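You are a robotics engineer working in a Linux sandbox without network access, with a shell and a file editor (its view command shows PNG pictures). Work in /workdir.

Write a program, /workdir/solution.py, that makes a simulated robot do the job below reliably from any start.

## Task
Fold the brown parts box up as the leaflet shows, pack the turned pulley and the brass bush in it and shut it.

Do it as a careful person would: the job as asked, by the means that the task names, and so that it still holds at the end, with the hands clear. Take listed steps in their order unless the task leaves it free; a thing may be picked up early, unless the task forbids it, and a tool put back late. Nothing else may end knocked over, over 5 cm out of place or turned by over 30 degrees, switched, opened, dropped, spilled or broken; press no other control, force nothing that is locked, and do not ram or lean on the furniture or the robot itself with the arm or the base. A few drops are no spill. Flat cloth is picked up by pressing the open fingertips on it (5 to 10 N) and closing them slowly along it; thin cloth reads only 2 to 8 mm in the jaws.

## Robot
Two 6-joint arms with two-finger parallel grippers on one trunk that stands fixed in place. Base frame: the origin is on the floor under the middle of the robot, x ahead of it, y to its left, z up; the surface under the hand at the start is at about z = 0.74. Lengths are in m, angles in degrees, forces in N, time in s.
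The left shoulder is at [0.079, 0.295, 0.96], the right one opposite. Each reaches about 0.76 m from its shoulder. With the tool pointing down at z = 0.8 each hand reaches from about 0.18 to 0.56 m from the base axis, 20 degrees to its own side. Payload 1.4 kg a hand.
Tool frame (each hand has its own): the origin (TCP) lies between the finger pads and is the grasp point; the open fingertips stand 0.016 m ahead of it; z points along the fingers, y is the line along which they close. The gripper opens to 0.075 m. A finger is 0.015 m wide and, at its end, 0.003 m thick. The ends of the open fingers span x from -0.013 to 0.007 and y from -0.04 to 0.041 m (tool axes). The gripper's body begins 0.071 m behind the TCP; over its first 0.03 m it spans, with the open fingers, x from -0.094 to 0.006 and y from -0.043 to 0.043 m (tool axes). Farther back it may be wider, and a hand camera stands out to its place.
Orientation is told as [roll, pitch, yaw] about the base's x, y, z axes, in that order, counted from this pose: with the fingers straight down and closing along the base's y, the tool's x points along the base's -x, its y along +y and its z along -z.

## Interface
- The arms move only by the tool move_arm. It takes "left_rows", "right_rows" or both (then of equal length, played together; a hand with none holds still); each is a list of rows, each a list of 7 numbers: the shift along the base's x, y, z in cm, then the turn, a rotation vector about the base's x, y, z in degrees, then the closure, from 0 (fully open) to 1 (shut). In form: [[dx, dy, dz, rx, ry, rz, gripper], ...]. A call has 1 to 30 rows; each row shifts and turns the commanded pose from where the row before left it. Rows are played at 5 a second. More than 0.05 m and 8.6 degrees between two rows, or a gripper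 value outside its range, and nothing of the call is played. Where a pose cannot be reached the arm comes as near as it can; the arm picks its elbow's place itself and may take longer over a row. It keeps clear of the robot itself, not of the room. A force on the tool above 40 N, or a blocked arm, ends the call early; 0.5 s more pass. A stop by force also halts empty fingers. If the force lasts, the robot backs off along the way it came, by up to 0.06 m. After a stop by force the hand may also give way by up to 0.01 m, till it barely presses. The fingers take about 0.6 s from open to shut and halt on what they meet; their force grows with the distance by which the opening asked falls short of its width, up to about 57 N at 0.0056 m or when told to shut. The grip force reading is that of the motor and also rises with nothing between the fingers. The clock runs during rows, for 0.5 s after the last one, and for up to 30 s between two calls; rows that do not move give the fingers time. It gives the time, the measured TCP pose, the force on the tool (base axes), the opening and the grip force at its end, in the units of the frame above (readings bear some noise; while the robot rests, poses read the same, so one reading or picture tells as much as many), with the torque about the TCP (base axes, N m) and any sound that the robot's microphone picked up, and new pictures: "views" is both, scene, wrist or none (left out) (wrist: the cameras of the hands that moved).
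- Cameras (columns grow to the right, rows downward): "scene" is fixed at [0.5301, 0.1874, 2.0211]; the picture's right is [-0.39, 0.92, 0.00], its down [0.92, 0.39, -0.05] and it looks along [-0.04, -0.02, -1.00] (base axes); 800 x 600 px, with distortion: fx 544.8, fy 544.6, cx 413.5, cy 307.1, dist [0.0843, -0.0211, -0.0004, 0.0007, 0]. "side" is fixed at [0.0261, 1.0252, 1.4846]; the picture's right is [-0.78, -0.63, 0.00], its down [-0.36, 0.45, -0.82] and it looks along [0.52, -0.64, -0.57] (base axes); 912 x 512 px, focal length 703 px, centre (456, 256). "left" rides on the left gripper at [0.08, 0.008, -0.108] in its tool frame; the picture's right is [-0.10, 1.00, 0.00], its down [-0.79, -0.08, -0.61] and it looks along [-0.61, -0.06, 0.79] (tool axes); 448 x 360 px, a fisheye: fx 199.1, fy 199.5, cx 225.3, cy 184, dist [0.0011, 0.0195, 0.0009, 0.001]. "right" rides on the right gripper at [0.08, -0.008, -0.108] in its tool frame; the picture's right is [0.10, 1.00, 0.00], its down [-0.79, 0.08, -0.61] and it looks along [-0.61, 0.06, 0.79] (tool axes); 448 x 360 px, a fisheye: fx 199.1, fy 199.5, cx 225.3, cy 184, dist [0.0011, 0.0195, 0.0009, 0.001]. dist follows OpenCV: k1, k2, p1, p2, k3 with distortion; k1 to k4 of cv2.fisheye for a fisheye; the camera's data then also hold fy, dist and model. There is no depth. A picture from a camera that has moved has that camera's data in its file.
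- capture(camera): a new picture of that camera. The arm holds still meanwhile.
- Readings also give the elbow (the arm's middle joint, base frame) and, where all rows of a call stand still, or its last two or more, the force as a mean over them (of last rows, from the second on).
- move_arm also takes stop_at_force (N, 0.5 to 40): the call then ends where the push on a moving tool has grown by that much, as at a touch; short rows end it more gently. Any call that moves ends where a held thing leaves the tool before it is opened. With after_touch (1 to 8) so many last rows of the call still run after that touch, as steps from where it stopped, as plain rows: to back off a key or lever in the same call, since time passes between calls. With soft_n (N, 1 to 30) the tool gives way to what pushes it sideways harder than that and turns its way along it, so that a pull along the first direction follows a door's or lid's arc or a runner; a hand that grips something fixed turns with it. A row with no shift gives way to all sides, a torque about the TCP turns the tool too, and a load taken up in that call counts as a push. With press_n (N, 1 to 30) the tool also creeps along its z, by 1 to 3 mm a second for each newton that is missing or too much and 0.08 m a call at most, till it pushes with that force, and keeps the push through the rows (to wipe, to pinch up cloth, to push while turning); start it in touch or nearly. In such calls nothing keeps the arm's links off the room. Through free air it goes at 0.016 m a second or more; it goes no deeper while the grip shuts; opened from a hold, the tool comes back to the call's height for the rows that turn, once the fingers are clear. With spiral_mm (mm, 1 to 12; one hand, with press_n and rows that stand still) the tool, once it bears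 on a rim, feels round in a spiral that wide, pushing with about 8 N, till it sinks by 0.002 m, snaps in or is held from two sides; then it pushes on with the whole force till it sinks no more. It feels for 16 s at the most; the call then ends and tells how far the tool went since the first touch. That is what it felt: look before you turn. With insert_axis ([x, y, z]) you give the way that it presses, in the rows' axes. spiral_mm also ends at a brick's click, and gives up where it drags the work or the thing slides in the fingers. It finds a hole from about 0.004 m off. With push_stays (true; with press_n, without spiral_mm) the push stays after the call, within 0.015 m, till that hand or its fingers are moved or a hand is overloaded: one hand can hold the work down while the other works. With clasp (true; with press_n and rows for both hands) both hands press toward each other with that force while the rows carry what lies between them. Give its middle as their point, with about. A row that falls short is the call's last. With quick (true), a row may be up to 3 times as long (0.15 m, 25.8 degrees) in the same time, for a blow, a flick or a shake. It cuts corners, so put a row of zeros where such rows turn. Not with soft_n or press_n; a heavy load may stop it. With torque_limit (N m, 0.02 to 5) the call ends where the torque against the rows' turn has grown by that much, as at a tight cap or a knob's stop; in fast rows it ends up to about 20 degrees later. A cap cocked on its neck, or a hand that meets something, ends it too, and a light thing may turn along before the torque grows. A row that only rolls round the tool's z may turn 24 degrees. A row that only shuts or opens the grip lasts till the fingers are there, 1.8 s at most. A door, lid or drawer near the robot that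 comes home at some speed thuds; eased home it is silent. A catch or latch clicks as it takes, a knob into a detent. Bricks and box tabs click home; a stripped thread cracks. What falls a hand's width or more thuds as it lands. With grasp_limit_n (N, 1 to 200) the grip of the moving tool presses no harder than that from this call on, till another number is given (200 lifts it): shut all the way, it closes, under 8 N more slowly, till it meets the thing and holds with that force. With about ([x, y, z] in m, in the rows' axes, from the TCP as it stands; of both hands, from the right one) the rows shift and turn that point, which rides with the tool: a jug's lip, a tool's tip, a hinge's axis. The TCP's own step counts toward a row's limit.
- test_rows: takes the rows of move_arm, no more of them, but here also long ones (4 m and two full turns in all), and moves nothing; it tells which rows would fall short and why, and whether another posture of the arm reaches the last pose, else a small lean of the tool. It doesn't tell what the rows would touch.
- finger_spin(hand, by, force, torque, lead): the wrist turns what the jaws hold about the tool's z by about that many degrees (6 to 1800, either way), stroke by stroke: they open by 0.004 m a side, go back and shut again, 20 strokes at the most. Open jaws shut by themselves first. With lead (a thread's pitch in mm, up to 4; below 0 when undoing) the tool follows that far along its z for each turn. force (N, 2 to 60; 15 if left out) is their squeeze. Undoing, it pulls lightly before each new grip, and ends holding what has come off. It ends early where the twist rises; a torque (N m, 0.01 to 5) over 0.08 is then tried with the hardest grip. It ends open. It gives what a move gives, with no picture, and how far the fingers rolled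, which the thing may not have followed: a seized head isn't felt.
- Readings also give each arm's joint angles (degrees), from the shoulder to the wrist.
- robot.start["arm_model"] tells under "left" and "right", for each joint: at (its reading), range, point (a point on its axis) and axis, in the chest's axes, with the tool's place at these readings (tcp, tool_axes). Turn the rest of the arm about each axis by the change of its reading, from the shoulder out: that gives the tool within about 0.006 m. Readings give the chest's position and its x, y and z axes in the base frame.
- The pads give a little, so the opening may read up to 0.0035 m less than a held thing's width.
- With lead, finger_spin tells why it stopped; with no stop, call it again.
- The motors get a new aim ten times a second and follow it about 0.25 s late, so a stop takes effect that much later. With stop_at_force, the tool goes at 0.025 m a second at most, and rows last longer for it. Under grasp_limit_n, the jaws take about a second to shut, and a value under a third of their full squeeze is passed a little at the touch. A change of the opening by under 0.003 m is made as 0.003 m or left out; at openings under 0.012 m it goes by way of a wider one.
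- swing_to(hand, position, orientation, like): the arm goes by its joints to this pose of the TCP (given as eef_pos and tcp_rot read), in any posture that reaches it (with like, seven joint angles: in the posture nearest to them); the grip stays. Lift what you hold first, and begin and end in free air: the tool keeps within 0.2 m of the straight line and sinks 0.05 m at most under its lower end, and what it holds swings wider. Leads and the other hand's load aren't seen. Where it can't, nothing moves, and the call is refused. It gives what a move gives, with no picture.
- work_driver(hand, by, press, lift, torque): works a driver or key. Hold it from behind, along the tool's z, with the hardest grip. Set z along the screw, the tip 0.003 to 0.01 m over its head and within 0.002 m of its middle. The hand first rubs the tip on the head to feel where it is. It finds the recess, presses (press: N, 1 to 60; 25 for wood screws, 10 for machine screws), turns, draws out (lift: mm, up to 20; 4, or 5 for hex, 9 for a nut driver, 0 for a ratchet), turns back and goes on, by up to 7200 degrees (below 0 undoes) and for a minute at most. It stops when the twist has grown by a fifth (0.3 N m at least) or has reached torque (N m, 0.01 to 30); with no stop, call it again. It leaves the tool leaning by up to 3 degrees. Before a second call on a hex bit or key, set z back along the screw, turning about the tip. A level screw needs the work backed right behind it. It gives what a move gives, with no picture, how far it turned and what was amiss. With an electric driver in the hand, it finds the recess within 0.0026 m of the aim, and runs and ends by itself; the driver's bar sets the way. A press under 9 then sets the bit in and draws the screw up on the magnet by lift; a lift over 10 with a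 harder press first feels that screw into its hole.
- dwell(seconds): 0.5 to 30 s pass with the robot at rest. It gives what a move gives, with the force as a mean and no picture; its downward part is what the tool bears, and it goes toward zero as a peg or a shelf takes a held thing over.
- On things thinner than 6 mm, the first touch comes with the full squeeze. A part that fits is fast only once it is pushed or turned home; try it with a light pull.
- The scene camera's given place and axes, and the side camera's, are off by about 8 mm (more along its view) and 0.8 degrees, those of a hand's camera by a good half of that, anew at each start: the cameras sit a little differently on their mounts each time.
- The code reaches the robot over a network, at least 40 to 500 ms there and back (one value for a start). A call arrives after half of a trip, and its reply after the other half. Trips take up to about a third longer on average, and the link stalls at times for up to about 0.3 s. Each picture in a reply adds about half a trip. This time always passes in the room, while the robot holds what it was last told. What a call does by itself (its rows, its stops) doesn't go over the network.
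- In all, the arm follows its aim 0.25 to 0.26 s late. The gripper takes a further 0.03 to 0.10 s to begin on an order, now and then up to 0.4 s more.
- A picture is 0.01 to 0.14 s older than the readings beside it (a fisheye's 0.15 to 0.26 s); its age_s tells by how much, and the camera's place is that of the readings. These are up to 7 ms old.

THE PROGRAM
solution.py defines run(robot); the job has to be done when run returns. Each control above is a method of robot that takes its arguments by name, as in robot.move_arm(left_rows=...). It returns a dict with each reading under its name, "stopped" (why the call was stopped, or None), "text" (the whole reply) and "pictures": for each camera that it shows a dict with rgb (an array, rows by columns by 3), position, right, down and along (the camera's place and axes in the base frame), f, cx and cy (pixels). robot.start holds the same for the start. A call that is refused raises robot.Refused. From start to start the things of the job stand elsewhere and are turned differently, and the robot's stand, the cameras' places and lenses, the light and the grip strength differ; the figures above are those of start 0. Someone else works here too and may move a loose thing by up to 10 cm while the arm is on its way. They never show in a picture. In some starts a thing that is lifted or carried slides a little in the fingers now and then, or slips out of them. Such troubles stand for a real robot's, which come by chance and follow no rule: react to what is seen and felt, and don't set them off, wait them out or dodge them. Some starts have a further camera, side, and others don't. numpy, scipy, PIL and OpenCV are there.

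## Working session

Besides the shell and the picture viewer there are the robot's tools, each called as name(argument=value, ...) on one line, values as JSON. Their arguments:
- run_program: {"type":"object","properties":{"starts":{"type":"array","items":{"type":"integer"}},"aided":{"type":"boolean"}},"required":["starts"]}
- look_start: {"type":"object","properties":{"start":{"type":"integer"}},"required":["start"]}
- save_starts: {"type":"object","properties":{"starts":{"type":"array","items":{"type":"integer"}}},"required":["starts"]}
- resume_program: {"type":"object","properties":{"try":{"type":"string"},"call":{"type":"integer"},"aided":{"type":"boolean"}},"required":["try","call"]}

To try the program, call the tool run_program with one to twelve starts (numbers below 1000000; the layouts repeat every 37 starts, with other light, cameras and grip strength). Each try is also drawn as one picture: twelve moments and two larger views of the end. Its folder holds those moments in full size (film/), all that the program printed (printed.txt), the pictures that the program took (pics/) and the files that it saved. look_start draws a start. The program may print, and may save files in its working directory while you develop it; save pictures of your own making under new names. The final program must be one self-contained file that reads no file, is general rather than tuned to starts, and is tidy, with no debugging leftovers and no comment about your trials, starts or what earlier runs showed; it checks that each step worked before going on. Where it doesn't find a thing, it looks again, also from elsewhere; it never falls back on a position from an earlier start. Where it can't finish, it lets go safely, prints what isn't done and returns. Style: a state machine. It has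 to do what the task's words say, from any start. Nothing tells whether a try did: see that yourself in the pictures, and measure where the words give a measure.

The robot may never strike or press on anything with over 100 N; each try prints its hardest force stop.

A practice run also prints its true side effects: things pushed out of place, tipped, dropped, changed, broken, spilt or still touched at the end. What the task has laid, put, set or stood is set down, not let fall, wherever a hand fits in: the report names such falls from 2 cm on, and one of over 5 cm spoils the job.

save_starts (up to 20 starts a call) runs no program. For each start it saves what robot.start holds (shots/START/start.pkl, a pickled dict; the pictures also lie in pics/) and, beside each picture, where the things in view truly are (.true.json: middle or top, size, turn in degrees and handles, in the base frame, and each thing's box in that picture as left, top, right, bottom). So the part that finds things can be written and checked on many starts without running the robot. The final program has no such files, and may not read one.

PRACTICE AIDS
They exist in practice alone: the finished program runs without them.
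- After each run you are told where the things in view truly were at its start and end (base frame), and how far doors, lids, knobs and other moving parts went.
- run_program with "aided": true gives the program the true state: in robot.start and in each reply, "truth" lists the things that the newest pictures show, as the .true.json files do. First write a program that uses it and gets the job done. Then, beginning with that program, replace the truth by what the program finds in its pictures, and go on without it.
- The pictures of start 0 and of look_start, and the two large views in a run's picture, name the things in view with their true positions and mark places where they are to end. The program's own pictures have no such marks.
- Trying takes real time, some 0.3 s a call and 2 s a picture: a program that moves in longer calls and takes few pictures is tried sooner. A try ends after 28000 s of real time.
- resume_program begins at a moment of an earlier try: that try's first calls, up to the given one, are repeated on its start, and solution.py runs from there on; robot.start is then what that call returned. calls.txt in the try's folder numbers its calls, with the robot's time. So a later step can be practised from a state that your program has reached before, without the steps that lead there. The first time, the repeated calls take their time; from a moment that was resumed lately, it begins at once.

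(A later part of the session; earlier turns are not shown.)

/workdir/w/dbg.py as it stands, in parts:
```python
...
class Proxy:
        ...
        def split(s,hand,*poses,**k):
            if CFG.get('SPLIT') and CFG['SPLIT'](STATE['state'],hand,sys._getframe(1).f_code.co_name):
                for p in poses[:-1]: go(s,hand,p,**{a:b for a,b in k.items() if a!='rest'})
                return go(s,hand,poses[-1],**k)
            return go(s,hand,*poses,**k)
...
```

```bash
cd /workdir; grep -n "" runs/097_start18/out.txt | sed -n '/===== shut/,$p' | cut -c1-220 | head -60; ls runs/097_start18/s_6*.pkl; cat w/sm
```

```text
178: 588 1450.0 ===== shut
179: 591 1457.4 locate v102 l OK  m165 c0.06 s0.00 [358.8 -58.3 -0.6] mv [0.6 0.6 -0.3] err [-7.2 0.7 -0.6] | bw38 | T bw39
180: 594 1465.4 locate v103 r OK  m164 c0.07 s0.02 [358.4 -58.9 0.1] mv [-0.4 -0.6 0.7] err [-7.6 0.1 0.1]
181: 595 1469.5 raise_back_wall
182: 599 1477.8  TRUE raise_back_wall   lfe91 bw84 l5
183: 604 1497.6 tuck
184: 615 1513.2  TRUE tuck [368.0 -53.0 0.5]  lfe90 lbe90 rbe90 bw88 l88 fl25 lw101 rw99
185: 619 1529.6 ===== check
186: 621 1534.0 locate v104 l FAIL  m84 c0.05 s0.17 [358.4 -58.9 0.1] mv [0.0 0.0 0.0] err [-9.6 -6.9 -0.4] | bw89 l91 | T bw50 l52
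187: 623 1537.9 locate v105 l OK  m180 c0.05 s0.12 [357.7 -54.8 0.2] mv [-0.7 4.0 0.1] err [-10.3 -2.8 -0.2] | bw50 l52 | T bw50 l52
188: 623 1537.9 ===== shut
189: 626 1542.9 locate v106 l FAIL  m102 c0.06 s0.17 [357.7 -54.8 0.2] mv [0.0 0.0 0.0] err [-10.3 -2.8 -0.2] | bw50 l52 | T bw50 l52
190: 628 1547.0 locate v107 l OK  m182 c0.05 s0.12 [357.7 -55.5 0.1] mv [0.0 -0.6 -0.1] err [-10.3 -3.5 -0.3] | bw49 l52 | T bw50 l52
191: 631 1555.7 locate v108 r FAIL  m125 c0.03 s0.21 [357.7 -55.5 0.1] mv [0.0 0.0 0.0] err [-10.3 -3.5 -0.3]
192: 633 1560.1 locate v109 r OK  m121 c0.06 s0.01 [359.0 -52.2 0.2] mv [1.3 3.3 0.1] err [-9.0 -0.2 -0.2]
193: 635 1567.3 raise_back_wall
194: 639 1575.0  TRUE raise_back_wall  tilt8 lbe112 wt83 iw96 bw69 l55 fl39 rw100
195: 644 1593.4 tuck
196: 655 1608.4  TRUE tuck [368.0 -44.0 0.9]  lbe90 bw88 l89 fl22 rw98
197: 659 1625.1 ===== check
198: 661 1629.7 locate v110 l FAIL  m83 c0.07 s0.17 [359.0 -52.2 0.2] mv [0.0 0.0 0.0] err [-9.0 -8.2 -0.5] | bw89 l91 | T bw50 l52
199: 663 1634.0 locate v111 l OK  m170 c0.05 s0.12 [358.5 -47.6 0.2] mv [-0.5 4.6 -0.0] err [-9.5 -3.6 -0.6] | bw49 l53 | T bw50 l52
200: 663 1634.0 ===== shut
201: 666 1639.5 locate v112 l FAIL  m93 c0.05 s0.18 [358.5 -47.6 0.2] mv [0.0 0.0 0.0] err [-9.5 -3.6 -0.6] | bw49 l53 | T bw50 l52
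202: 668 1644.0 locate v113 l FAIL  m175 c0.05 s0.17 [358.5 -47.6 0.2] mv [0.0 0.0 0.0] err [-9.5 -3.6 -0.6] | bw49 l53 | T bw50 l52
203: 670 1648.6 locate v114 l OK  m184 c0.06 s0.06 [358.8 -46.1 0.3] mv [0.3 1.5 0.1] err [-9.2 -2.1 -0.5] | bw51 l51 | T bw50 l52
204: 673 1656.7 locate v115 r FAIL  m110 c0.03 s0.22 [358.8 -46.1 0.3] mv [0.0 0.0 0.0] err [-9.2 -2.1 -0.4]
205: 675 1661.3 locate v116 r OK  m107 c0.06 s0.01 [359.3 -47.4 0.6] mv [0.5 -1.3 0.3] err [-8.7 -3.4 -0.2]
206: 677 1668.5 raise_back_wall
207: 681 1676.1  TRUE raise_back_wall [369.0 -46.0 0.3] tilt16 ls89 lbe104 bw67 l56 fl38 rw99
208: 686 1694.5 tuck
209: 697 1709.9  TRUE tuck [369.0 -37.0 0.6]  lbe90 bw88 l89 fl20 rw98
210: 701 1726.5 ===== check
211: 703 1731.0 locate v117 l FAIL  m98 c0.05 s0.17 [359.3 -47.4 0.6] mv [0.0 0.0 0.0] err [-9.7 -10.4 -0.2] | bw89 l91 | T bw51 l53
212: 705 1735.0 locate v118 l OK  m183 c0.06 s0.14 [360.4 -38.4 0.2] mv [1.1 9.0 -0.4] err [-8.6 -1.4 -0.6] | bw51 l53 | T bw51 l53
213: 705 1735.0 ===== shut
214: 708 1740.6 locate v119 l FAIL  m95 c0.04 s0.23 [360.4 -38.4 0.2] mv [0.0 0.0 0.0] err [-8.6 -1.4 -0.6] | bw51 l53 | T bw51 l53
215: 710 1744.9 locate v120 l OK  m178 c0.06 s0.09 [361.3 -38.2 0.3] mv [0.9 0.3 0.1] err [-7.7 -1.2 -0.5] | bw52 l52 | T bw51 l53
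216: 713 1752.9 locate v121 r FAIL  m112 c0.02 s0.22 [361.3 -38.2 0.3] mv [0.0 0.0 0.0] err [-7.7 -1.2 -0.4]
217: 715 1757.5 locate v122 r OK  m108 c0.07 s0.01 [360.2 -36.2 0.1] mv [-1.1 2.0 -0.2] err [-8.8 0.8 -0.6]
218: 717 1764.9 raise_back_wall
219: 721 1772.6  TRUE raise_back_wall  tilt9 ls91 lbe99 wt88 iw92 bw66 l57 fl36 rw99
220: 726 1791.2 tuck
221: 737 1806.0  TRUE tuck [370.0 -28.0 -0.0]  lbe90 wt89 iw90 bw88 l89 fl20
222: 741 1821.9 ===== check
223: 743 1826.4 locate v123 l OK  m81 c0.06 s0.15 [361.3 1.6 -0.3] mv [1.1 37.8 -0.4] err [-8.7 29.6 -0.3] | bw82 l23 | T bw50 l52
224: 743 1826.4 ===== shut
225: 746 1831.2 locate v124 l FAIL  m74 c0.05 s0.17 [361.3 1.6 -0.3] mv [0.0 0.0 0.0] err [-8.7 29.6 -0.3] | bw82 l23 | T bw50 l52
226: 748 1834.9 locate v125 l FAIL  m77 c0.06 s0.15 [361.3 1.6 -0.3] mv [0.0 0.0 0.0] err [-8.7 29.6 -0.3] | bw82 l23 | T bw50 l52
227: 750 1838.8 locate v126 l FAIL  m99 c0.07 s0.18 [361.3 1.6 -0.3] mv [0.0 0.0 0.0] err [-8.7 29.6 -0.3] | bw82 l23 | T bw50 l52
228: 751 1838.8 locate v127 l FAIL  m73 c0.05 s0.17 [360.0 -20.0 12.0] mv [0.0 0.0 0.0] err [-10.0 8.0 12.0] | bw82 l23 | T bw50 l52
229: 751 1838.8 locate v128 l FAIL  m80 c0.06 s0.16 [360.0 -20.0 12.0] mv [0.0 0.0 0.0] err [-10.0 8.0 12.0] | bw82 l23 | T bw50 l52
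230: 751 1838.8 locate v129 l FAIL  m135 c0.07 s0.17 [360.0 -20.0 12.0] mv [0.0 0.0 0.0] err [-10.0 8.0 12.0] | bw82 l23 | T bw50 l52
231: 751 1838.8 locate v130 l OK  m119 c0.03 s0.09 [360.3 -30.2 -0.4] mv [0.3 -10.2 19.6] err [-9.7 -2.2 -0.4] | bw50 l52 | T bw50 l52
232: 751 1838.8 carry_box [355.0 -65.0 0.0]
233: 754 1854.1  locate v131 l FAIL  m65 c0.04 s0.38 [360.3 -30.2 -0.4] mv [0.0 0.0 0.0] err [-9.7 -2.2 -0.4]
234: 756 1859.1  locate v132 l OK  m124 c0.01 s0.11 [362.0 -31.0 -0.2] mv [1.7 -0.8 0.1] err [-8.0 -3.0 -0.2]
235: 764 1876.6  locate v133 l OK  m137 c0.00 s0.12 [359.2 -62.3 0.2] mv [4.2 2.7 0.2] err [-7.8 -2.3 0.2]
236: 767 1883.1 locate v134 r FAIL  m107 c0.03 s0.23 [359.2 -62.3 0.2] mv [0.0 0.0 0.0] err [-7.8 -2.3 -0.5]
237: 769 1887.7 locate v135 r OK  m117 c0.07 s0.01 [357.8 -59.1 0.1] mv [-1.4 3.2 -0.1] err [-9.2 0.9 0.1]
runs/097_start18/s_619.pkl
runs/097_start18/s_621.pkl
runs/097_start18/s_623.pkl
runs/097_start18/s_626.pkl
runs/097_start18/s_628.pkl
runs/097_start18/s_631.pkl
runs/097_start18/s_633.pkl
runs/097_start18/s_659.pkl
runs/097_start18/s_66.pkl
runs/097_start18/s_661.pkl
runs/097_start18/s_663.pkl
runs/097_start18/s_666.pkl
runs/097_start18/s_668.pkl
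runs/097_start18/s_670.pkl
runs/097_start18/s_673.pkl
runs/097_start18/s_675.pkl
runs/097_start18/s_69.pkl
#!/usr/bin/env python3
"""summary of the last n runs: setbacks, failed looks, stops"""
import sys,glob,re
n=int(sys.argv[1]) if len(sys.argv)>1 else 1
for d in sorted(glob.glob('/workdir/runs/*'))[-n:]:
    try: L=open(d+'/out.txt').read().splitlines()
    except OSError: print(d,'no log'); continue
    st=[l.split()[-1] for l in L if '=====' in l]
    cnt=lambda k:sum(k in l for l in L)
    print(d[14:],'last',st[-1] if st else '-','push',cnt(' push_blank '),'carry',cnt(' carry_box '),'seat',sum('seat_tabs' in l and 'TRUE' not in l for l in L),'FAIL',cnt(' FAIL '),' '.join(L[-1].split()[:2]),L[-1][L[-1].find('real'):])
    state=''
    for k,l in enumerate(L):
        if '=====' in l: state=l.split()[-1]
        if re.search('SETBACK|STOPPED|CRASH|REFUSED|thud|out of reach',l) and not (state=='roll' and 'held thing' in l):
            print('   ',l.split()[0],state,re.sub(r'enter:\d+ ','',' '.join(l.split()[2:]).replace('; the commanded pose is now the measured one',''))[:170], '>'+' '.join(L[k+1].split()[4:])[:70] if 'SETBACK' in l and k+1<len(L) and 'TRUE' in L[k+1] else '')
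```

```bash
cd /workdir; cat > w/cfg.py <<'EOF'
TRACE='raise_back_wall tuck'.split()
PEEK='raise_back_wall tuck'.split()
GO=('shut',); PEEKGO=('shut',)
CAM='scene'
RESUME='/workdir/runs/097_start18/s_619.pkl'
MAXSET=3
EOF
./build; cat build
```

```text
#!/bin/bash
# ./build        -> dev stub (w/dbg.py + w/cfg.py drive w/prog.py);  ./build final -> clean file
cd /workdir; cat src/[a-y]_*.py > w/prog.py
if [ "$1" = final ]; then cp w/prog.py solution.py; else printf "import sys\nsys.path.insert(0, '/workdir/w')\ndef run(robot):\n    import dbg\n    dbg.run(robot)\n" > solution.py; fi
```

resume_program(try="097_start18", call=619, aided=true)

```text
start 18: the program ran to its end; ended at 1817 s after 164 calls; force stops 0; side effects: pk box lid is still touched; pk box flap is still touched; picture: runs/101_start18/film.png
truly, at the start (base frame, m): brown parts box middle [0.385, 0.255, 0.741], turned -164.0 degrees; turned pulley middle [0.253, -0.077, 0.748], turned 53.0 degrees; brown parts box inside top [0.385, 0.254, 0.743], turned -164.0 degrees; brass bush middle [0.377, -0.155, 0.749], turned -50.0 degrees; brown parts box right lid wing middle [0.331, 0.053, 0.741], turned to 0.0 degrees (shut 90.0, open 0.0); brown parts box right back ear middle [0.293, 0.138, 0.741], turned to 0.0 degrees (shut 90.0, open 0.0); brown parts box lid flap middle [0.456, 0.008, 0.741], turned to -0.0 degrees (shut 90.0, open 0.0); brown parts box right front ear middle [0.245, 0.306, 0.741], turned to -0.0 degrees (shut 90.0, open 0.0); brown parts box right side middle [0.269, 0.222, 0.741], turned to -0.0 degrees (shut 90.0, open 0.0); brown parts box lid middle [0.434, 0.086, 0.741], turned to -0.0 degrees (shut 90.0, open 0.0); brown parts box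 front wall middle [0.36, 0.342, 0.741], turned to -0.0 degrees (shut 90.0, open 0.0); brown parts box wall top middle [0.351, 0.373, 0.741], turned to -0.0 degrees (shut 90.0, open 0.0); brown parts box inner wall middle [0.342, 0.404, 0.741], turned to -0.0 degrees (shut 90.0, open 0.0); brown parts box back wall middle [0.41, 0.168, 0.741], turned to -0.0 degrees (shut 90.0, open 0.0); brown parts box left front ear middle [0.476, 0.373, 0.741], turned to -0.0 degrees (shut 90.0, open 0.0); brown parts box left side middle [0.501, 0.289, 0.741], turned to -0.0 degrees (shut 90.0, open 0.0)
truly, at the end (base frame, m): brown parts box middle [0.372, -0.15, 0.741], turned 0.0 degrees; turned pulley middle [0.328, -0.154, 0.751], turned -19.0 degrees; brown parts box inside top [0.372, -0.148, 0.743], turned 0.0 degrees; brass bush middle [0.394, -0.146, 0.752], turned -66.0 degrees; brown parts box lid middle [0.372, -0.054, 0.82], turned to 83.6 degrees (shut 90.0, open 0.0); brown parts box lid flap middle [0.372, -0.096, 0.878], turned to 59.1 degrees (shut 90.0, open 0.0); brown parts box back wall middle [0.372, -0.062, 0.754], turned to 25.3 degrees (shut 90.0, open 0.0); brown parts box left lid wing middle [0.29, -0.074, 0.816], turned to 104.1 degrees (shut 90.0, open 0.0); brown parts box left back ear middle [0.31, -0.092, 0.77], turned to 90.8 degrees (shut 90.0, open 0.0); brown parts box left side middle [0.281, -0.149, 0.771], turned to 91.3 degrees (shut 90.0, open 0.0); brown parts box right side middle [0.462, -0.15, 0.771], turned to 91.3 degrees (shut 90.0, open 0.0); brown parts box wall top middle [0.371, -0.208, 0.8], turned to 89.3 degrees (shut 90.0, open 0.0); brown parts box inner wall middle [0.371, -0.205, 0.771], turned to 89.9 degrees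 (shut 90.0, open 0.0); brown parts box front wall middle [0.371, -0.212, 0.771], turned to 89.5 degrees (shut 90.0, open 0.0); brown parts box left front ear middle [0.31, -0.208, 0.77], turned to 89.6 degrees (shut 90.0, open 0.0)
truly, parts that move: brown parts box right lid wing turns from 90 (shut) to 0 (open) degrees: 0 at the start, 0 to 121.6 on the way, 102.6 at the end; brown parts box right back ear turns from 90 (shut) to 0 (open) degrees: 0 at the start, 0 to 132.9 on the way, 92.4 at the end; brown parts box lid flap turns from 90 (shut) to 0 (open) degrees: -0 at the start, -0 to 84.3 on the way, 59.1 at the end; brown parts box right front ear turns from 90 (shut) to 0 (open) degrees: -0 at the start, -0 to -0 on the way, -0 at the end; brown parts box right side turns from 90 (shut) to 0 (open) degrees: -0 at the start, -0 to 91.3 on the way, 91.3 at the end; brown parts box lid turns from 90 (shut) to 0 (open) degrees: -0 at the start, -0 to 89.1 on the way, 83.6 at the end; brown parts box front wall turns from 90 (shut) to 0 (open) degrees: -0 at the start, -0 to 90.5 on the way, 89.5 at the end; brown parts box wall top turns from 90 (shut) to 0 (open) degrees: -0 at the start, -0 to 89.7 on the way, 89.3 at the end
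The box is folded, packed and shut.
```

```bash
cd /workdir; cut -c1-200 runs/101_start18/out.txt
```

```text
 619 1529.6 ===== check
 621 1541.4 locate v1 l OK  m121 c0.05 s0.00 [359.5 -54.1 0.3] mv [1.1 4.8 0.2] err [-8.5 -2.1 -0.2] | bw50 l51 fl37 | T bw50 l52 fl39
 621 1541.4 ===== shut
 624 1548.7 locate v2 l OK  m163 c0.04 s0.00 [356.8 -54.8 0.2] mv [-2.7 -0.8 -0.0] err [-11.2 -2.8 -0.2] | bw50 l51 fl37 | T bw50 l52 fl39
 627 1559.2 locate v3 r OK  m138 c0.02 s0.01 [360.0 -52.6 0.4] mv [3.2 2.2 0.2] err [-8.0 -0.6 -0.0]
 628 1563.6  go r [0.0 -57.5 61.0] miss [-3.4 -0.1 -2.7] op 0.0 /43 F [1.5 -5.9 24.6]
 629 1563.6  TRUE  [368.0 -52.0 0.4]  ls89 rs90 lbe88 rbe88 fw90 wt83 iw96 bw50 l52 fl39 lw101 rw99
 629 1563.6 raise_back_wall
 631 1568.7   go l [0.0 108.0 125.0] miss [-2.9 2.5 -5.3] op 0.0 /45 F [-1.0 0.8 0.0]
 632 1568.7   TRUE    
 633 1572.3   go l [0.0 1.9 117.0] miss [-3.8 19.1 15.1] op 0.0 /45 F [-3.7 14.4 12.0]
 634 1572.3   TRUE   tilt7 lbe111 rbe111 wt88 iw91 bw69 l56 rw100
 635 1572.3  TRUE raise_back_wall   lbe118 rbe102 bw81 l53 lw105
 636 1575.6  go l [0.0 1.9 117.0] miss [0.8 0.2 -3.2] op 0.0 /45 F [-2.3 0.8 0.8]
 637 1575.6  TRUE    lbe89 rbe89 wt89 iw90 bw83 l59
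 638 1577.4  go l [0.0 1.9 117.0] miss [1.0 0.1 -3.2] op 0.0 /46 F [-0.1 1.4 1.6]
 639 1577.4  TRUE    
 640 1580.9  go r [0.0 -160.0 70.0] miss [5.5 0.1 0.5] op 0.0 /44 F [-1.4 0.8 0.5]
 641 1580.9  TRUE    fw90 lw104
 642 1583.5  go l [0.0 -8.5 104.1] miss [-0.7 2.9 -5.4] op 0.0 /45 F [-0.4 1.0 1.4]
 643 1583.5  TRUE  [368.0 -51.0 0.9]  bw85 l67
 644 1583.5 locate v4 r OK  m124 c0.00 s0.03 [359.2 -52.7 0.3] mv [-0.8 -0.1 -0.2] err [-8.8 -1.7 -0.6] | l63 fl41 | T l67 fl39
 645 1590.7  go r [0.0 -30.2 129.2] miss [-1.6 0.0 -2.1] op 58.2 /0 F [0.8 -1.0 0.6]
 646 1590.7  TRUE    fl40
 647 1595.7  go l [0.0 85.0 6.0] miss [-8.7 4.3 -5.7] op 0.0 /45 F [-0.8 3.0 5.1]
 648 1595.7  TRUE    lw102
 650 1599.9 tuck
 651 1602.0   go r [0.0 -16.0 109.6] miss [0.0 -8.1 -1.8] op 42.4 /1 F [-2.8 -5.6 2.5]
 652 1602.0   TRUE    l72 fl58 rw99
 653 1604.0   go r [0.0 -12.6 102.5] miss [-0.5 -11.0 -2.4] op 37.8 /2 F [-2.4 -5.3 0.9]
 654 1604.0   TRUE  [368.0 -52.0 0.5] tilt3 bw86 l76
 655 1606.0   go r [0.0 -14.7 91.8] miss [-1.1 -15.4 -5.3] op 37.9 /2 F [1.8 -3.4 2.0]
 656 1606.0   TRUE   tilt2 l82 lw101
 657 1608.1   go r [0.0 -15.8 83.0] miss [-1.2 -17.9 -4.0] op 37.9 /2 F [1.1 -6.3 6.3]
 658 1608.1   TRUE    l84 fl50 rw98
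 659 1609.9   go r [0.0 -14.5 80.1] miss [-1.5 -17.8 -0.9] op 41.3 /2 F [-0.0 -7.4 6.0]
 660 1609.9   TRUE    fl48
 661 1611.6   go r [0.0 -15.3 79.2] miss [-0.9 -17.4 -0.9] op 41.3 /2 F [-1.2 -7.2 5.7]
 662 1611.6   TRUE    bw87 l86 fl44
 663 1613.5   go r [0.0 -18.0 78.2] miss [-0.8 -15.0 -2.1] op 43.3 /4 F [-0.5 -1.3 3.8]
 664 1613.5   TRUE    fl41
 665 1615.3   go r [0.0 -20.9 77.3] miss [-0.9 -11.6 -3.4] op 44.2 /0 F [-2.1 -2.6 2.6]
 666 1615.3   TRUE    
 667 1617.1   go r [0.0 -23.1 76.8] miss [-1.4 -8.9 -5.6] op 48.1 /0 F [-1.8 -2.3 1.0]
 668 1617.1   TRUE    
 669 1619.7   go r [0.0 -34.4 62.5] miss [-0.8 -2.6 2.6] op 43.0 /0 F [-1.0 -1.5 7.7]
 670 1619.7   TRUE    l89 fl22
 671 1619.7  TRUE tuck   
 672 1623.1  go l [0.0 135.0 50.0] miss [4.0 -2.5 -4.5] op 0.0 /46 F [0.9 -1.1 -0.9]
 673 1623.1  TRUE    fl20
 676 1637.4 ===== check
 678 1641.9 locate v5 l OK  m126 c0.04 s0.00 [358.6 -53.1 -0.0] mv [-0.6 -0.4 -0.3] err [-9.4 -1.1 -0.4] | bw50 l51 fl36 | T bw49 l52 fl37
 678 1641.9 ===== shut
 681 1648.9 locate v6 l OK  m158 c0.04 s0.00 [358.0 -54.3 0.2] mv [-0.6 -1.3 0.2] err [-10.0 -2.3 -0.3] | bw49 l52 fl35 | T bw49 l52 fl37
 684 1658.4 locate v7 r OK  m129 c0.02 s0.00 [359.3 -52.3 0.2] mv [1.3 2.1 0.1] err [-8.7 -0.3 -0.2]
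 685 1662.6  go r [0.0 -57.5 61.0] miss [-3.5 -0.8 -3.3] op 0.0 /45 F [1.3 -6.2 24.2]
 686 1662.6  TRUE    lbe88 rbe88 fw90 bw49 l52 fl37
 686 1662.6 raise_back_wall
 688 1667.7   go l [0.0 108.4 124.3] miss [-1.0 2.6 -5.1] op 0.0 /46 F [-1.8 0.0 -0.1]
 689 1667.7   TRUE    
 690 1671.3   go l [0.0 1.1 116.0] miss [-1.5 16.4 20.2] op 0.0 /45 F [-4.2 13.8 12.3]
 691 1671.3   TRUE  [368.0 -53.0 -0.0] tilt11 rs91 lbe105 rbe104 bw67 l56 rw100
 692 1671.3  TRUE raise_back_wall  tilt11 lbe108 rbe108
 693 1674.6  go l [0.0 1.1 116.0] miss [2.8 -0.3 -1.9] op 0.0 /45 F [-1.0 0.3 1.1]
 694 1674.6  TRUE  [368.0 -51.0 -0.0]  ls91 lbe89 rbe89 bw83 l59 lw105
 695 1676.3  go l [0.0 1.1 116.0] miss [2.9 -0.3 -1.8] op 0.0 /45 F [-0.5 1.5 0.5]
 696 1676.3  TRUE    
 697 1680.1  go r [0.0 -160.0 70.0] miss [0.4 -2.3 -0.8] op 0.0 /45 F [-1.9 0.6 0.6]
 698 1680.1  TRUE    fw90 lw104
 699 1682.7  go l [0.0 -8.5 104.1] miss [-0.7 2.2 -4.9] op 0.0 /46 F [0.3 0.4 0.8]
 700 1682.7  TRUE    bw85 l68 lw103
 701 1682.7 locate v8 r OK  m115 c0.00 s0.03 [359.7 -52.7 -0.6] mv [0.4 -0.4 -0.8] err [-8.3 -1.7 -0.6] | l65 fl39 | T l68 fl37
 702 1689.8  go r [0.0 -30.2 129.2] miss [-2.6 -0.8 -1.9] op 57.8 /0 F [0.9 -1.3 1.2]
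 703 1689.8  TRUE    
 704 1694.8  go l [0.0 85.0 6.0] miss [-6.3 2.5 -5.0] op 0.0 /45 F [0.1 0.5 0.4]
 705 1694.8  TRUE    fl38
 707 1699.0 tuck
 708 1701.0   go r [0.0 -16.0 109.6] miss [-0.7 -4.2 -0.5] op 42.0 /0 F [-1.8 -5.0 3.0]
 709 1701.0   TRUE  [368.0 -51.0 0.6]  l73 fl47
 710 1703.0   go r [0.0 -13.5 101.9] miss [-0.4 -7.9 -0.3] op 37.2 /1 F [-1.5 -4.7 3.2]
 711 1703.0   TRUE    bw86 l76 fl43
 712 1705.1   go r [0.0 -15.7 90.3] miss [-1.8 4.8 0.2] op 37.0 /0 F [2.1 1.3 -0.3]
 713 1705.1   TRUE    l81 fl42 lw102
 714 1707.0   go r [0.0 -22.8 79.5] miss [-2.1 8.5 3.1] op 40.0 /0 F [-0.6 -0.2 0.3]
 715 1707.0   TRUE    bw89 l85 fl41
 716 1708.8   go r [0.0 -27.5 74.9] miss [-1.9 12.4 6.8] op 40.0 /0 F [-0.2 -0.7 2.2]
 717 1708.8   TRUE    fl38
 718 1710.6   go r [0.0 -28.3 74.0] miss [-1.9 12.1 6.2] op 39.8 /0 F [-2.3 0.7 2.4]
 719 1710.6   TRUE    bw90 fl36
 720 1712.3   go r [0.0 -31.0 73.0] miss [0.1 12.6 5.6] op 42.6 /0 F [-2.6 -0.4 3.1]
 721 1712.3   TRUE    fl33
 722 1714.1   go r [0.0 -33.9 72.1] miss [1.2 9.4 4.1] op 45.3 /0 F [-2.7 0.7 3.1]
 723 1714.1   TRUE  [368.0 -53.0 0.6]  fl29
 724 1715.9   go r [0.0 -36.1 71.6] miss [1.4 9.0 2.0] op 48.1 /0 F [-1.5 0.7 3.5]
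 725 1715.9   TRUE    fl28
 726 1718.2   go r [0.0 -34.4 62.5] miss [1.7 5.1 3.2] op 43.0 /0 F [-1.3 0.9 7.1]
 727 1718.2   TRUE    l87 fl16
 728 1718.2  TRUE tuck   
 729 1721.6  go l [0.0 135.0 50.0] miss [5.6 -1.6 -5.2] op 0.0 /46 F [1.5 -0.8 0.3]
 730 1721.6  TRUE    fl13
 733 1736.0 ===== check
 735 1740.5 locate v9 l OK  m124 c0.03 s0.00 [359.8 -54.3 0.1] mv [0.0 -1.7 0.7] err [-8.2 -0.3 -0.7] | bw51 l50 fl32 | T bw49 l52 fl32
 735 1740.5 ===== shut
 738 1747.1 locate v10 l OK  m162 c0.04 s0.00 [358.8 -56.5 0.3] mv [-1.0 -2.2 0.2] err [-9.2 -2.5 -0.4] | bw50 l51 fl32 | T bw49 l52 fl32
 741 1756.6 locate v11 r OK  m145 c0.01 s0.00 [360.6 -53.9 0.2] mv [1.8 2.6 -0.0] err [-7.4 0.1 -0.5]
 742 1760.9  go r [0.0 -57.5 61.0] miss [-4.4 -2.2 -2.6] op 0.0 /42 F [0.6 -6.4 24.8]
 743 1760.9  TRUE    lbe88 rbe88 fw90 bw49 l52 fl32
 743 1760.9 raise_back_wall
 745 1766.2   go l [0.0 108.3 124.8] miss [-0.6 2.7 -3.3] op 0.0 /45 F [-1.8 0.8 -0.1]
 746 1766.2   TRUE    
 747 1769.8   go l [0.0 1.8 116.9] miss [-1.2 20.8 17.0] op 0.0 /45 F [-4.4 14.9 13.1]
 748 1769.8   TRUE  [369.0 -54.0 0.5] tilt9 lbe102 rbe103 bw66 l57
 749 1769.8  TRUE raise_back_wall  tilt9 lbe106 rbe108 bw66
 750 1773.3  go l [0.0 1.8 116.9] miss [-0.1 11.5 15.9] op 0.0 /45 F [-2.9 11.1 10.7]
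 751 1773.3  TRUE  [370.0 -54.0 0.0] tilt9 lbe122 rbe126 bw70 l56 lw104 rw103
 752 1775.0  go l [0.0 1.8 116.9] miss [0.2 9.0 14.7] op 0.0 /46 F [-2.4 9.4 8.6]
 753 1775.0  TRUE   tilt8 lbe127 rbe133 bw72 lw107 rw105
 754 1778.9  go r [0.0 -160.0 70.0] miss [2.5 -0.2 -0.1] op 0.0 /41 F [-1.6 0.2 -0.4]
 755 1778.9  TRUE  [371.0 -77.0 -1.0]  lbe124 rbe130 fw90 bw74 lw113 rw111
 756 1781.5  go l [0.0 -8.5 104.1] miss [2.4 0.4 12.4] op 0.0 /45 F [-0.1 3.3 5.7]
 757 1781.5  TRUE  [373.0 -89.0 -1.3]  lbe123 rbe128 lw115 rw114
 758 1781.5 locate v12 r FAIL  m72 c0.04 s0.25 [360.6 -53.9 0.2] mv [0.0 0.0 0.0] err [-12.4 35.1 1.6] | l58 fl32 | T l56 fl32
 759 1788.9  go r [0.0 -30.2 129.2] miss [0.5 -2.8 -5.1] op 58.2 /0 F [0.3 0.1 1.1]
 760 1788.9  TRUE    lbe118 rbe122 l59 fl25 lw123 rw122
 761 1793.9  go l [0.0 85.0 6.0] miss [-6.0 4.5 -4.1] op 0.0 /45 F [0.4 1.1 0.2]
 762 1793.9  TRUE    lbe95 rbe97 bw68 l57 lw113 rw112
 764 1798.1 tuck
 765 1800.2   go r [0.0 -16.0 109.6] miss [1.5 13.2 2.8] op 42.4 /0 F [-2.8 -1.0 1.1]
 766 1800.2   TRUE    lbe89 rbe89 bw61 l59 lw102 rw101
 767 1802.2   go r [0.0 -18.6 100.2] miss [3.0 19.9 9.5] op 37.6 /1 F [-1.7 0.2 2.1]
 768 1802.2   TRUE  [373.0 -92.0 -0.9]  bw58 l61 fl27
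 769 1804.3   go r [0.0 -26.7 85.7] miss [3.4 24.9 18.4] op 37.6 /2 F [1.2 1.9 4.8]
 770 1804.3   TRUE  [373.0 -95.0 -0.5]  lbe90 rbe92 fl42
 771 1806.6   go r [0.0 -33.8 72.1] miss [3.0 29.4 28.7] op 37.9 /4 F [-0.5 2.2 8.6]
 772 1806.6   TRUE  [373.0 -100.0 0.0]  lbe95 rbe98 bw60 fl53
 773 1808.3   go r [0.0 -38.5 66.0] miss [3.3 32.3 32.0] op 41.7 /4 F [-0.1 2.4 9.9]
 774 1808.3   TRUE    lbe100 rbe103 fl55 lw104 rw102
 775 1810.2   go r [0.0 -39.3 65.1] miss [2.9 30.6 31.9] op 41.8 /5 F [-2.3 0.6 10.3]
 776 1810.2   TRUE    lbe105 rbe108 bw61
 777 1811.9   go r [0.0 -42.0 64.1] miss [4.4 31.1 28.9] op 42.0 /5 F [-2.0 1.5 9.2]
 778 1811.9   TRUE    lbe107 rbe110 lw105 rw104
 779 1814.4   go r [0.0 -44.9 63.2] miss [5.1 31.1 24.4] op 47.4 /5 F [-1.0 3.0 9.6]
 780 1814.4   TRUE  [373.0 -114.0 -0.0]  lbe95 rbe97 bw52 l65 fl60
 781 1816.2   go r [0.0 -47.1 62.7] miss [4.4 30.8 16.7] op 47.4 /4 F [-0.3 2.0 5.9]
 782 1816.2   TRUE  [372.0 -150.0 -0.4]  lbe91 rbe92 bw25 l84 lw104 rw103
 782 1816.2 SETBACK the flap has not gone in @ enter:1731 shut:2020 tuck:2042
 783 1816.2 TRUE setback   
 783 1816.2 END setbacks {'shut': 3} real 280 s cpu 35 s
```

```bash
cd /workdir; cat src/g_plan.py | sed -n 1,110p; cat w/ed.py
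```

```text
# ---------------------------------------------------------------- where to work

Station = namedtuple('Station', 'usual moments angles swing', defaults=((0,),))
STANDING = {'left side': 90, 'right side': 90}
WALLED = {name: 90 for name in NAMES if name.endswith(('side', 'ear'))}
ROLLED = {'front wall': 90, 'wall top': 82, 'inner wall': 98}


def stations():
    """For each stage: the box's usual place, the hands' most awkward poses there, how the box is folded, and the
    turns through which it arrives."""
    def both(worker, holder, poses):
        return [{worker: pose, other(worker): holder} for pose in poses]

    def folding(folds):
        return [moment for hand, fold in folds.items() for moment in both(hand, fold.holder, fold.key_poses())]

    def turning(sx, sy):
        grips = ((1, -20, 0), (1, 25, 0), (1, 148, 0), (1, 88, 50)) if sy > 0 else (
            (1, -20, 0), (1, 0, 0), (1, 70, 0), (1, 40, 50), (-1, 35, 0), (-1, 140, 0), (-1, 84, 50))
        poses = [ear_pinch(sx, sy, angle, sx * flip, lift=lift) for flip, angle, lift in grips]
        return Station(vec(385, 0, -90), both(SIDE_NAME[sx], ear_holder(sx, sy), poses), STANDING)

    front = (both('right', INNER_WALL.holder, [INNER_WALL.beyond(15, 0), FRONT_START, *FRONT_WALL.key_poses()[1:]])
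             + both('right', ROLL_HOLDER, [ROLL[0], ROLL[7], astride(9, 0)]) + [{'left': shifted(ROLL_HOLDER, -35, 0, 0)}])
    lid = (folding({'left': FLAP}) + both('left', TOP_HOLDER, [
        flap_pinch(0, 50, 30, 25), flap_pinch(50, 50, 0), shifted(lid_push(10, 0), 0, 55, 0), lid_push(88, 40)])
           + both('right', BACKSTOP, [Tuck(55, 116).both(), Tuck(90, 90).rear_only(0, 40, NO_FORCE)])
           + [{'right': pose} for pose in (OFF_THE_TOP, BEFORE_TUCK, *(part_in_box(part, part.slot) for part in PARTS))])
    return {'sides': Station(vec(385, 0, -90), folding(SIDES), {}),
            **{ear_name(*ear): turning(*ear) for ear in EARS},
            'front': Station(vec(360, -60, 0), front, WALLED, (-60, -40, -20, 0)),
            'wings': Station(vec(285, 0, -90), folding(WINGS), WALLED | ROLLED),
            'lid': Station(vec(355, -65, 0), lid, WALLED | ROLLED, (-60, -40, -20, 0))}


STATIONS = stations()


def compose(places, offsets):
    """Places after moves that are given in the box frame."""
    return places + dot(about_z(places[..., 2]), offsets[..., None, :])


def from_column(points):
    """How far points are from the column that carries the trunk."""
    return np.maximum(points[..., 0] - 90, abs(points[..., 1]) - 130)


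def push_choices():
    """Pushes of one fingertip on the flat blank's edge: the fingertip's way, and the blank's moves along it."""
    def covered(out, along):
        return on_blank(BLANK, RIM + out * RIM_OUT + along * cross(Z, RIM_OUT)) >= 0

    free = covered(-4, 11) & covered(-4, -11) & (norm(RIM_OUT) > 0)
    for out, along in product((6, 16, 30), (-12, 0, 12)):
        free &= ~covered(out, along)
    ways, moves, gyration = [], [], 135
    for point, out in zip(RIM[free][::3] * (1, 1, 0), RIM_OUT[free][::3]):
        for slant, length in product((-12, 0, 12), (35, 70, 120, 170)):
            direction, lever = about_z(slant) @ -out, point - BLANK_MIDDLE
            rate = cross(lever, direction)[2] / gyration ** 2 + 1e-6
            pivot = BLANK_MIDDLE + cross(Z, direction) / rate
            turns = np.degrees(np.linspace(0, length, 5) * np.sign(rate) / norm(point - pivot))
            moves.append(pivot - about_z(turns) @ pivot + turns[:, None] * Z)
            ways.append([point + 20 * out, *placed(moves[-1], [point + out])[:, 0]])
    return np.array(ways), np.array(moves), RIM[free][::5]


class Planner:
    """Chooses places for the box and the parts, and ways to get them there."""

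    OFFSETS = grid(span(140, 20), span(180, 20), span(50, 10))
    WAYS, MOVES, EDGE = push_choices()
    STANCES = [(hand, tilt, spin) for tilt in (0, 18, 35, -22) for spin in (0, 65, -65) for hand in HANDS]

    def __init__(self, rig, room):
        self.rig, self.room = rig, room
        self.shunned = {name: [] for name in STATIONS}
        self.places = {name: self.best_place(name) for name in STATIONS}
        self.stances = np.zeros(room.SHAPE, int)
        for bit, (hand, tilt, spin) in enumerate(self.STANCES):
            self.stances |= (self.reach(hand, room.cells, tilt, spin) > 12).reshape(room.SHAPE) << bit

    def best_place(self, name):
        places = STATIONS[name].usual + self.OFFSETS
        return places[np.argmin(self.shortfall(name, places) + .04 * distance(self.OFFSETS, 0))]

    def shun(self, name, place):
        """Gives up a place at which a hand has lacked room."""
        self.shunned[name].append(place)
        self.places[name] = self.best_place(name)

    def reach(self, hand, points, tilt, spin=0):
        """The margin of a hand that faces away from its shoulder with its tip at these points."""
        R = about_z(azimuth(self.rig.arms[hand], points)) @ rotation(-Y * tilt) @ pointing(spin)
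        return self.rig.margin(hand, points - R @ TIP, R)[0]

    def margin(self, hand, pose, places):
        R = about_z(places[:, 2]) @ pose.turn
        return self.rig.margin(hand, placed(places, [pose.at])[:, 0] - R @ pose.point, R)

    def shortfall(self, name, places):
        """By how many mm a stage's work lacks room at each of these places."""
        station, reach, apart = STATIONS[name], np.inf, np.inf
        for moment in station.moments:
            margins, balls = zip(*(self.margin(hand, pose, places) for hand, pose in moment.items()))
            reach = np.minimum(reach, np.min(margins, 0))
            apart = np.minimum(apart, gap_between(*balls)) if len(balls) == 2 else apart
        touched = [pose.at for moment in station.moments for pose in moment.values() if pose.at[2] < 8]
def sub(p,a,b,n=1):
    import glob
    p=glob.glob('/workdir/src/'+p+'_*.py')[0] if len(p)==1 else p
    s=open(p).read(); assert s.count(a)>=1,('MISSING',p,a[:60]); assert n==0 or s.count(a)==n,('COUNT',s.count(a),a[:60]); open(p,'w').write(s.replace(a,b))
def cut(p,a,b,new):
    """replace from the start of a up to (not including) b"""
    import glob
    p=glob.glob('/workdir/src/'+p+'_*.py')[0] if len(p)==1 else p
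    s=open(p).read(); assert s.count(a)==1,('COUNT',s.count(a),a[:60]); i=s.index(a); j=s.index(b,i+1) if b else len(s); open(p,'w').write(s[:i]+new+s[j:])
```

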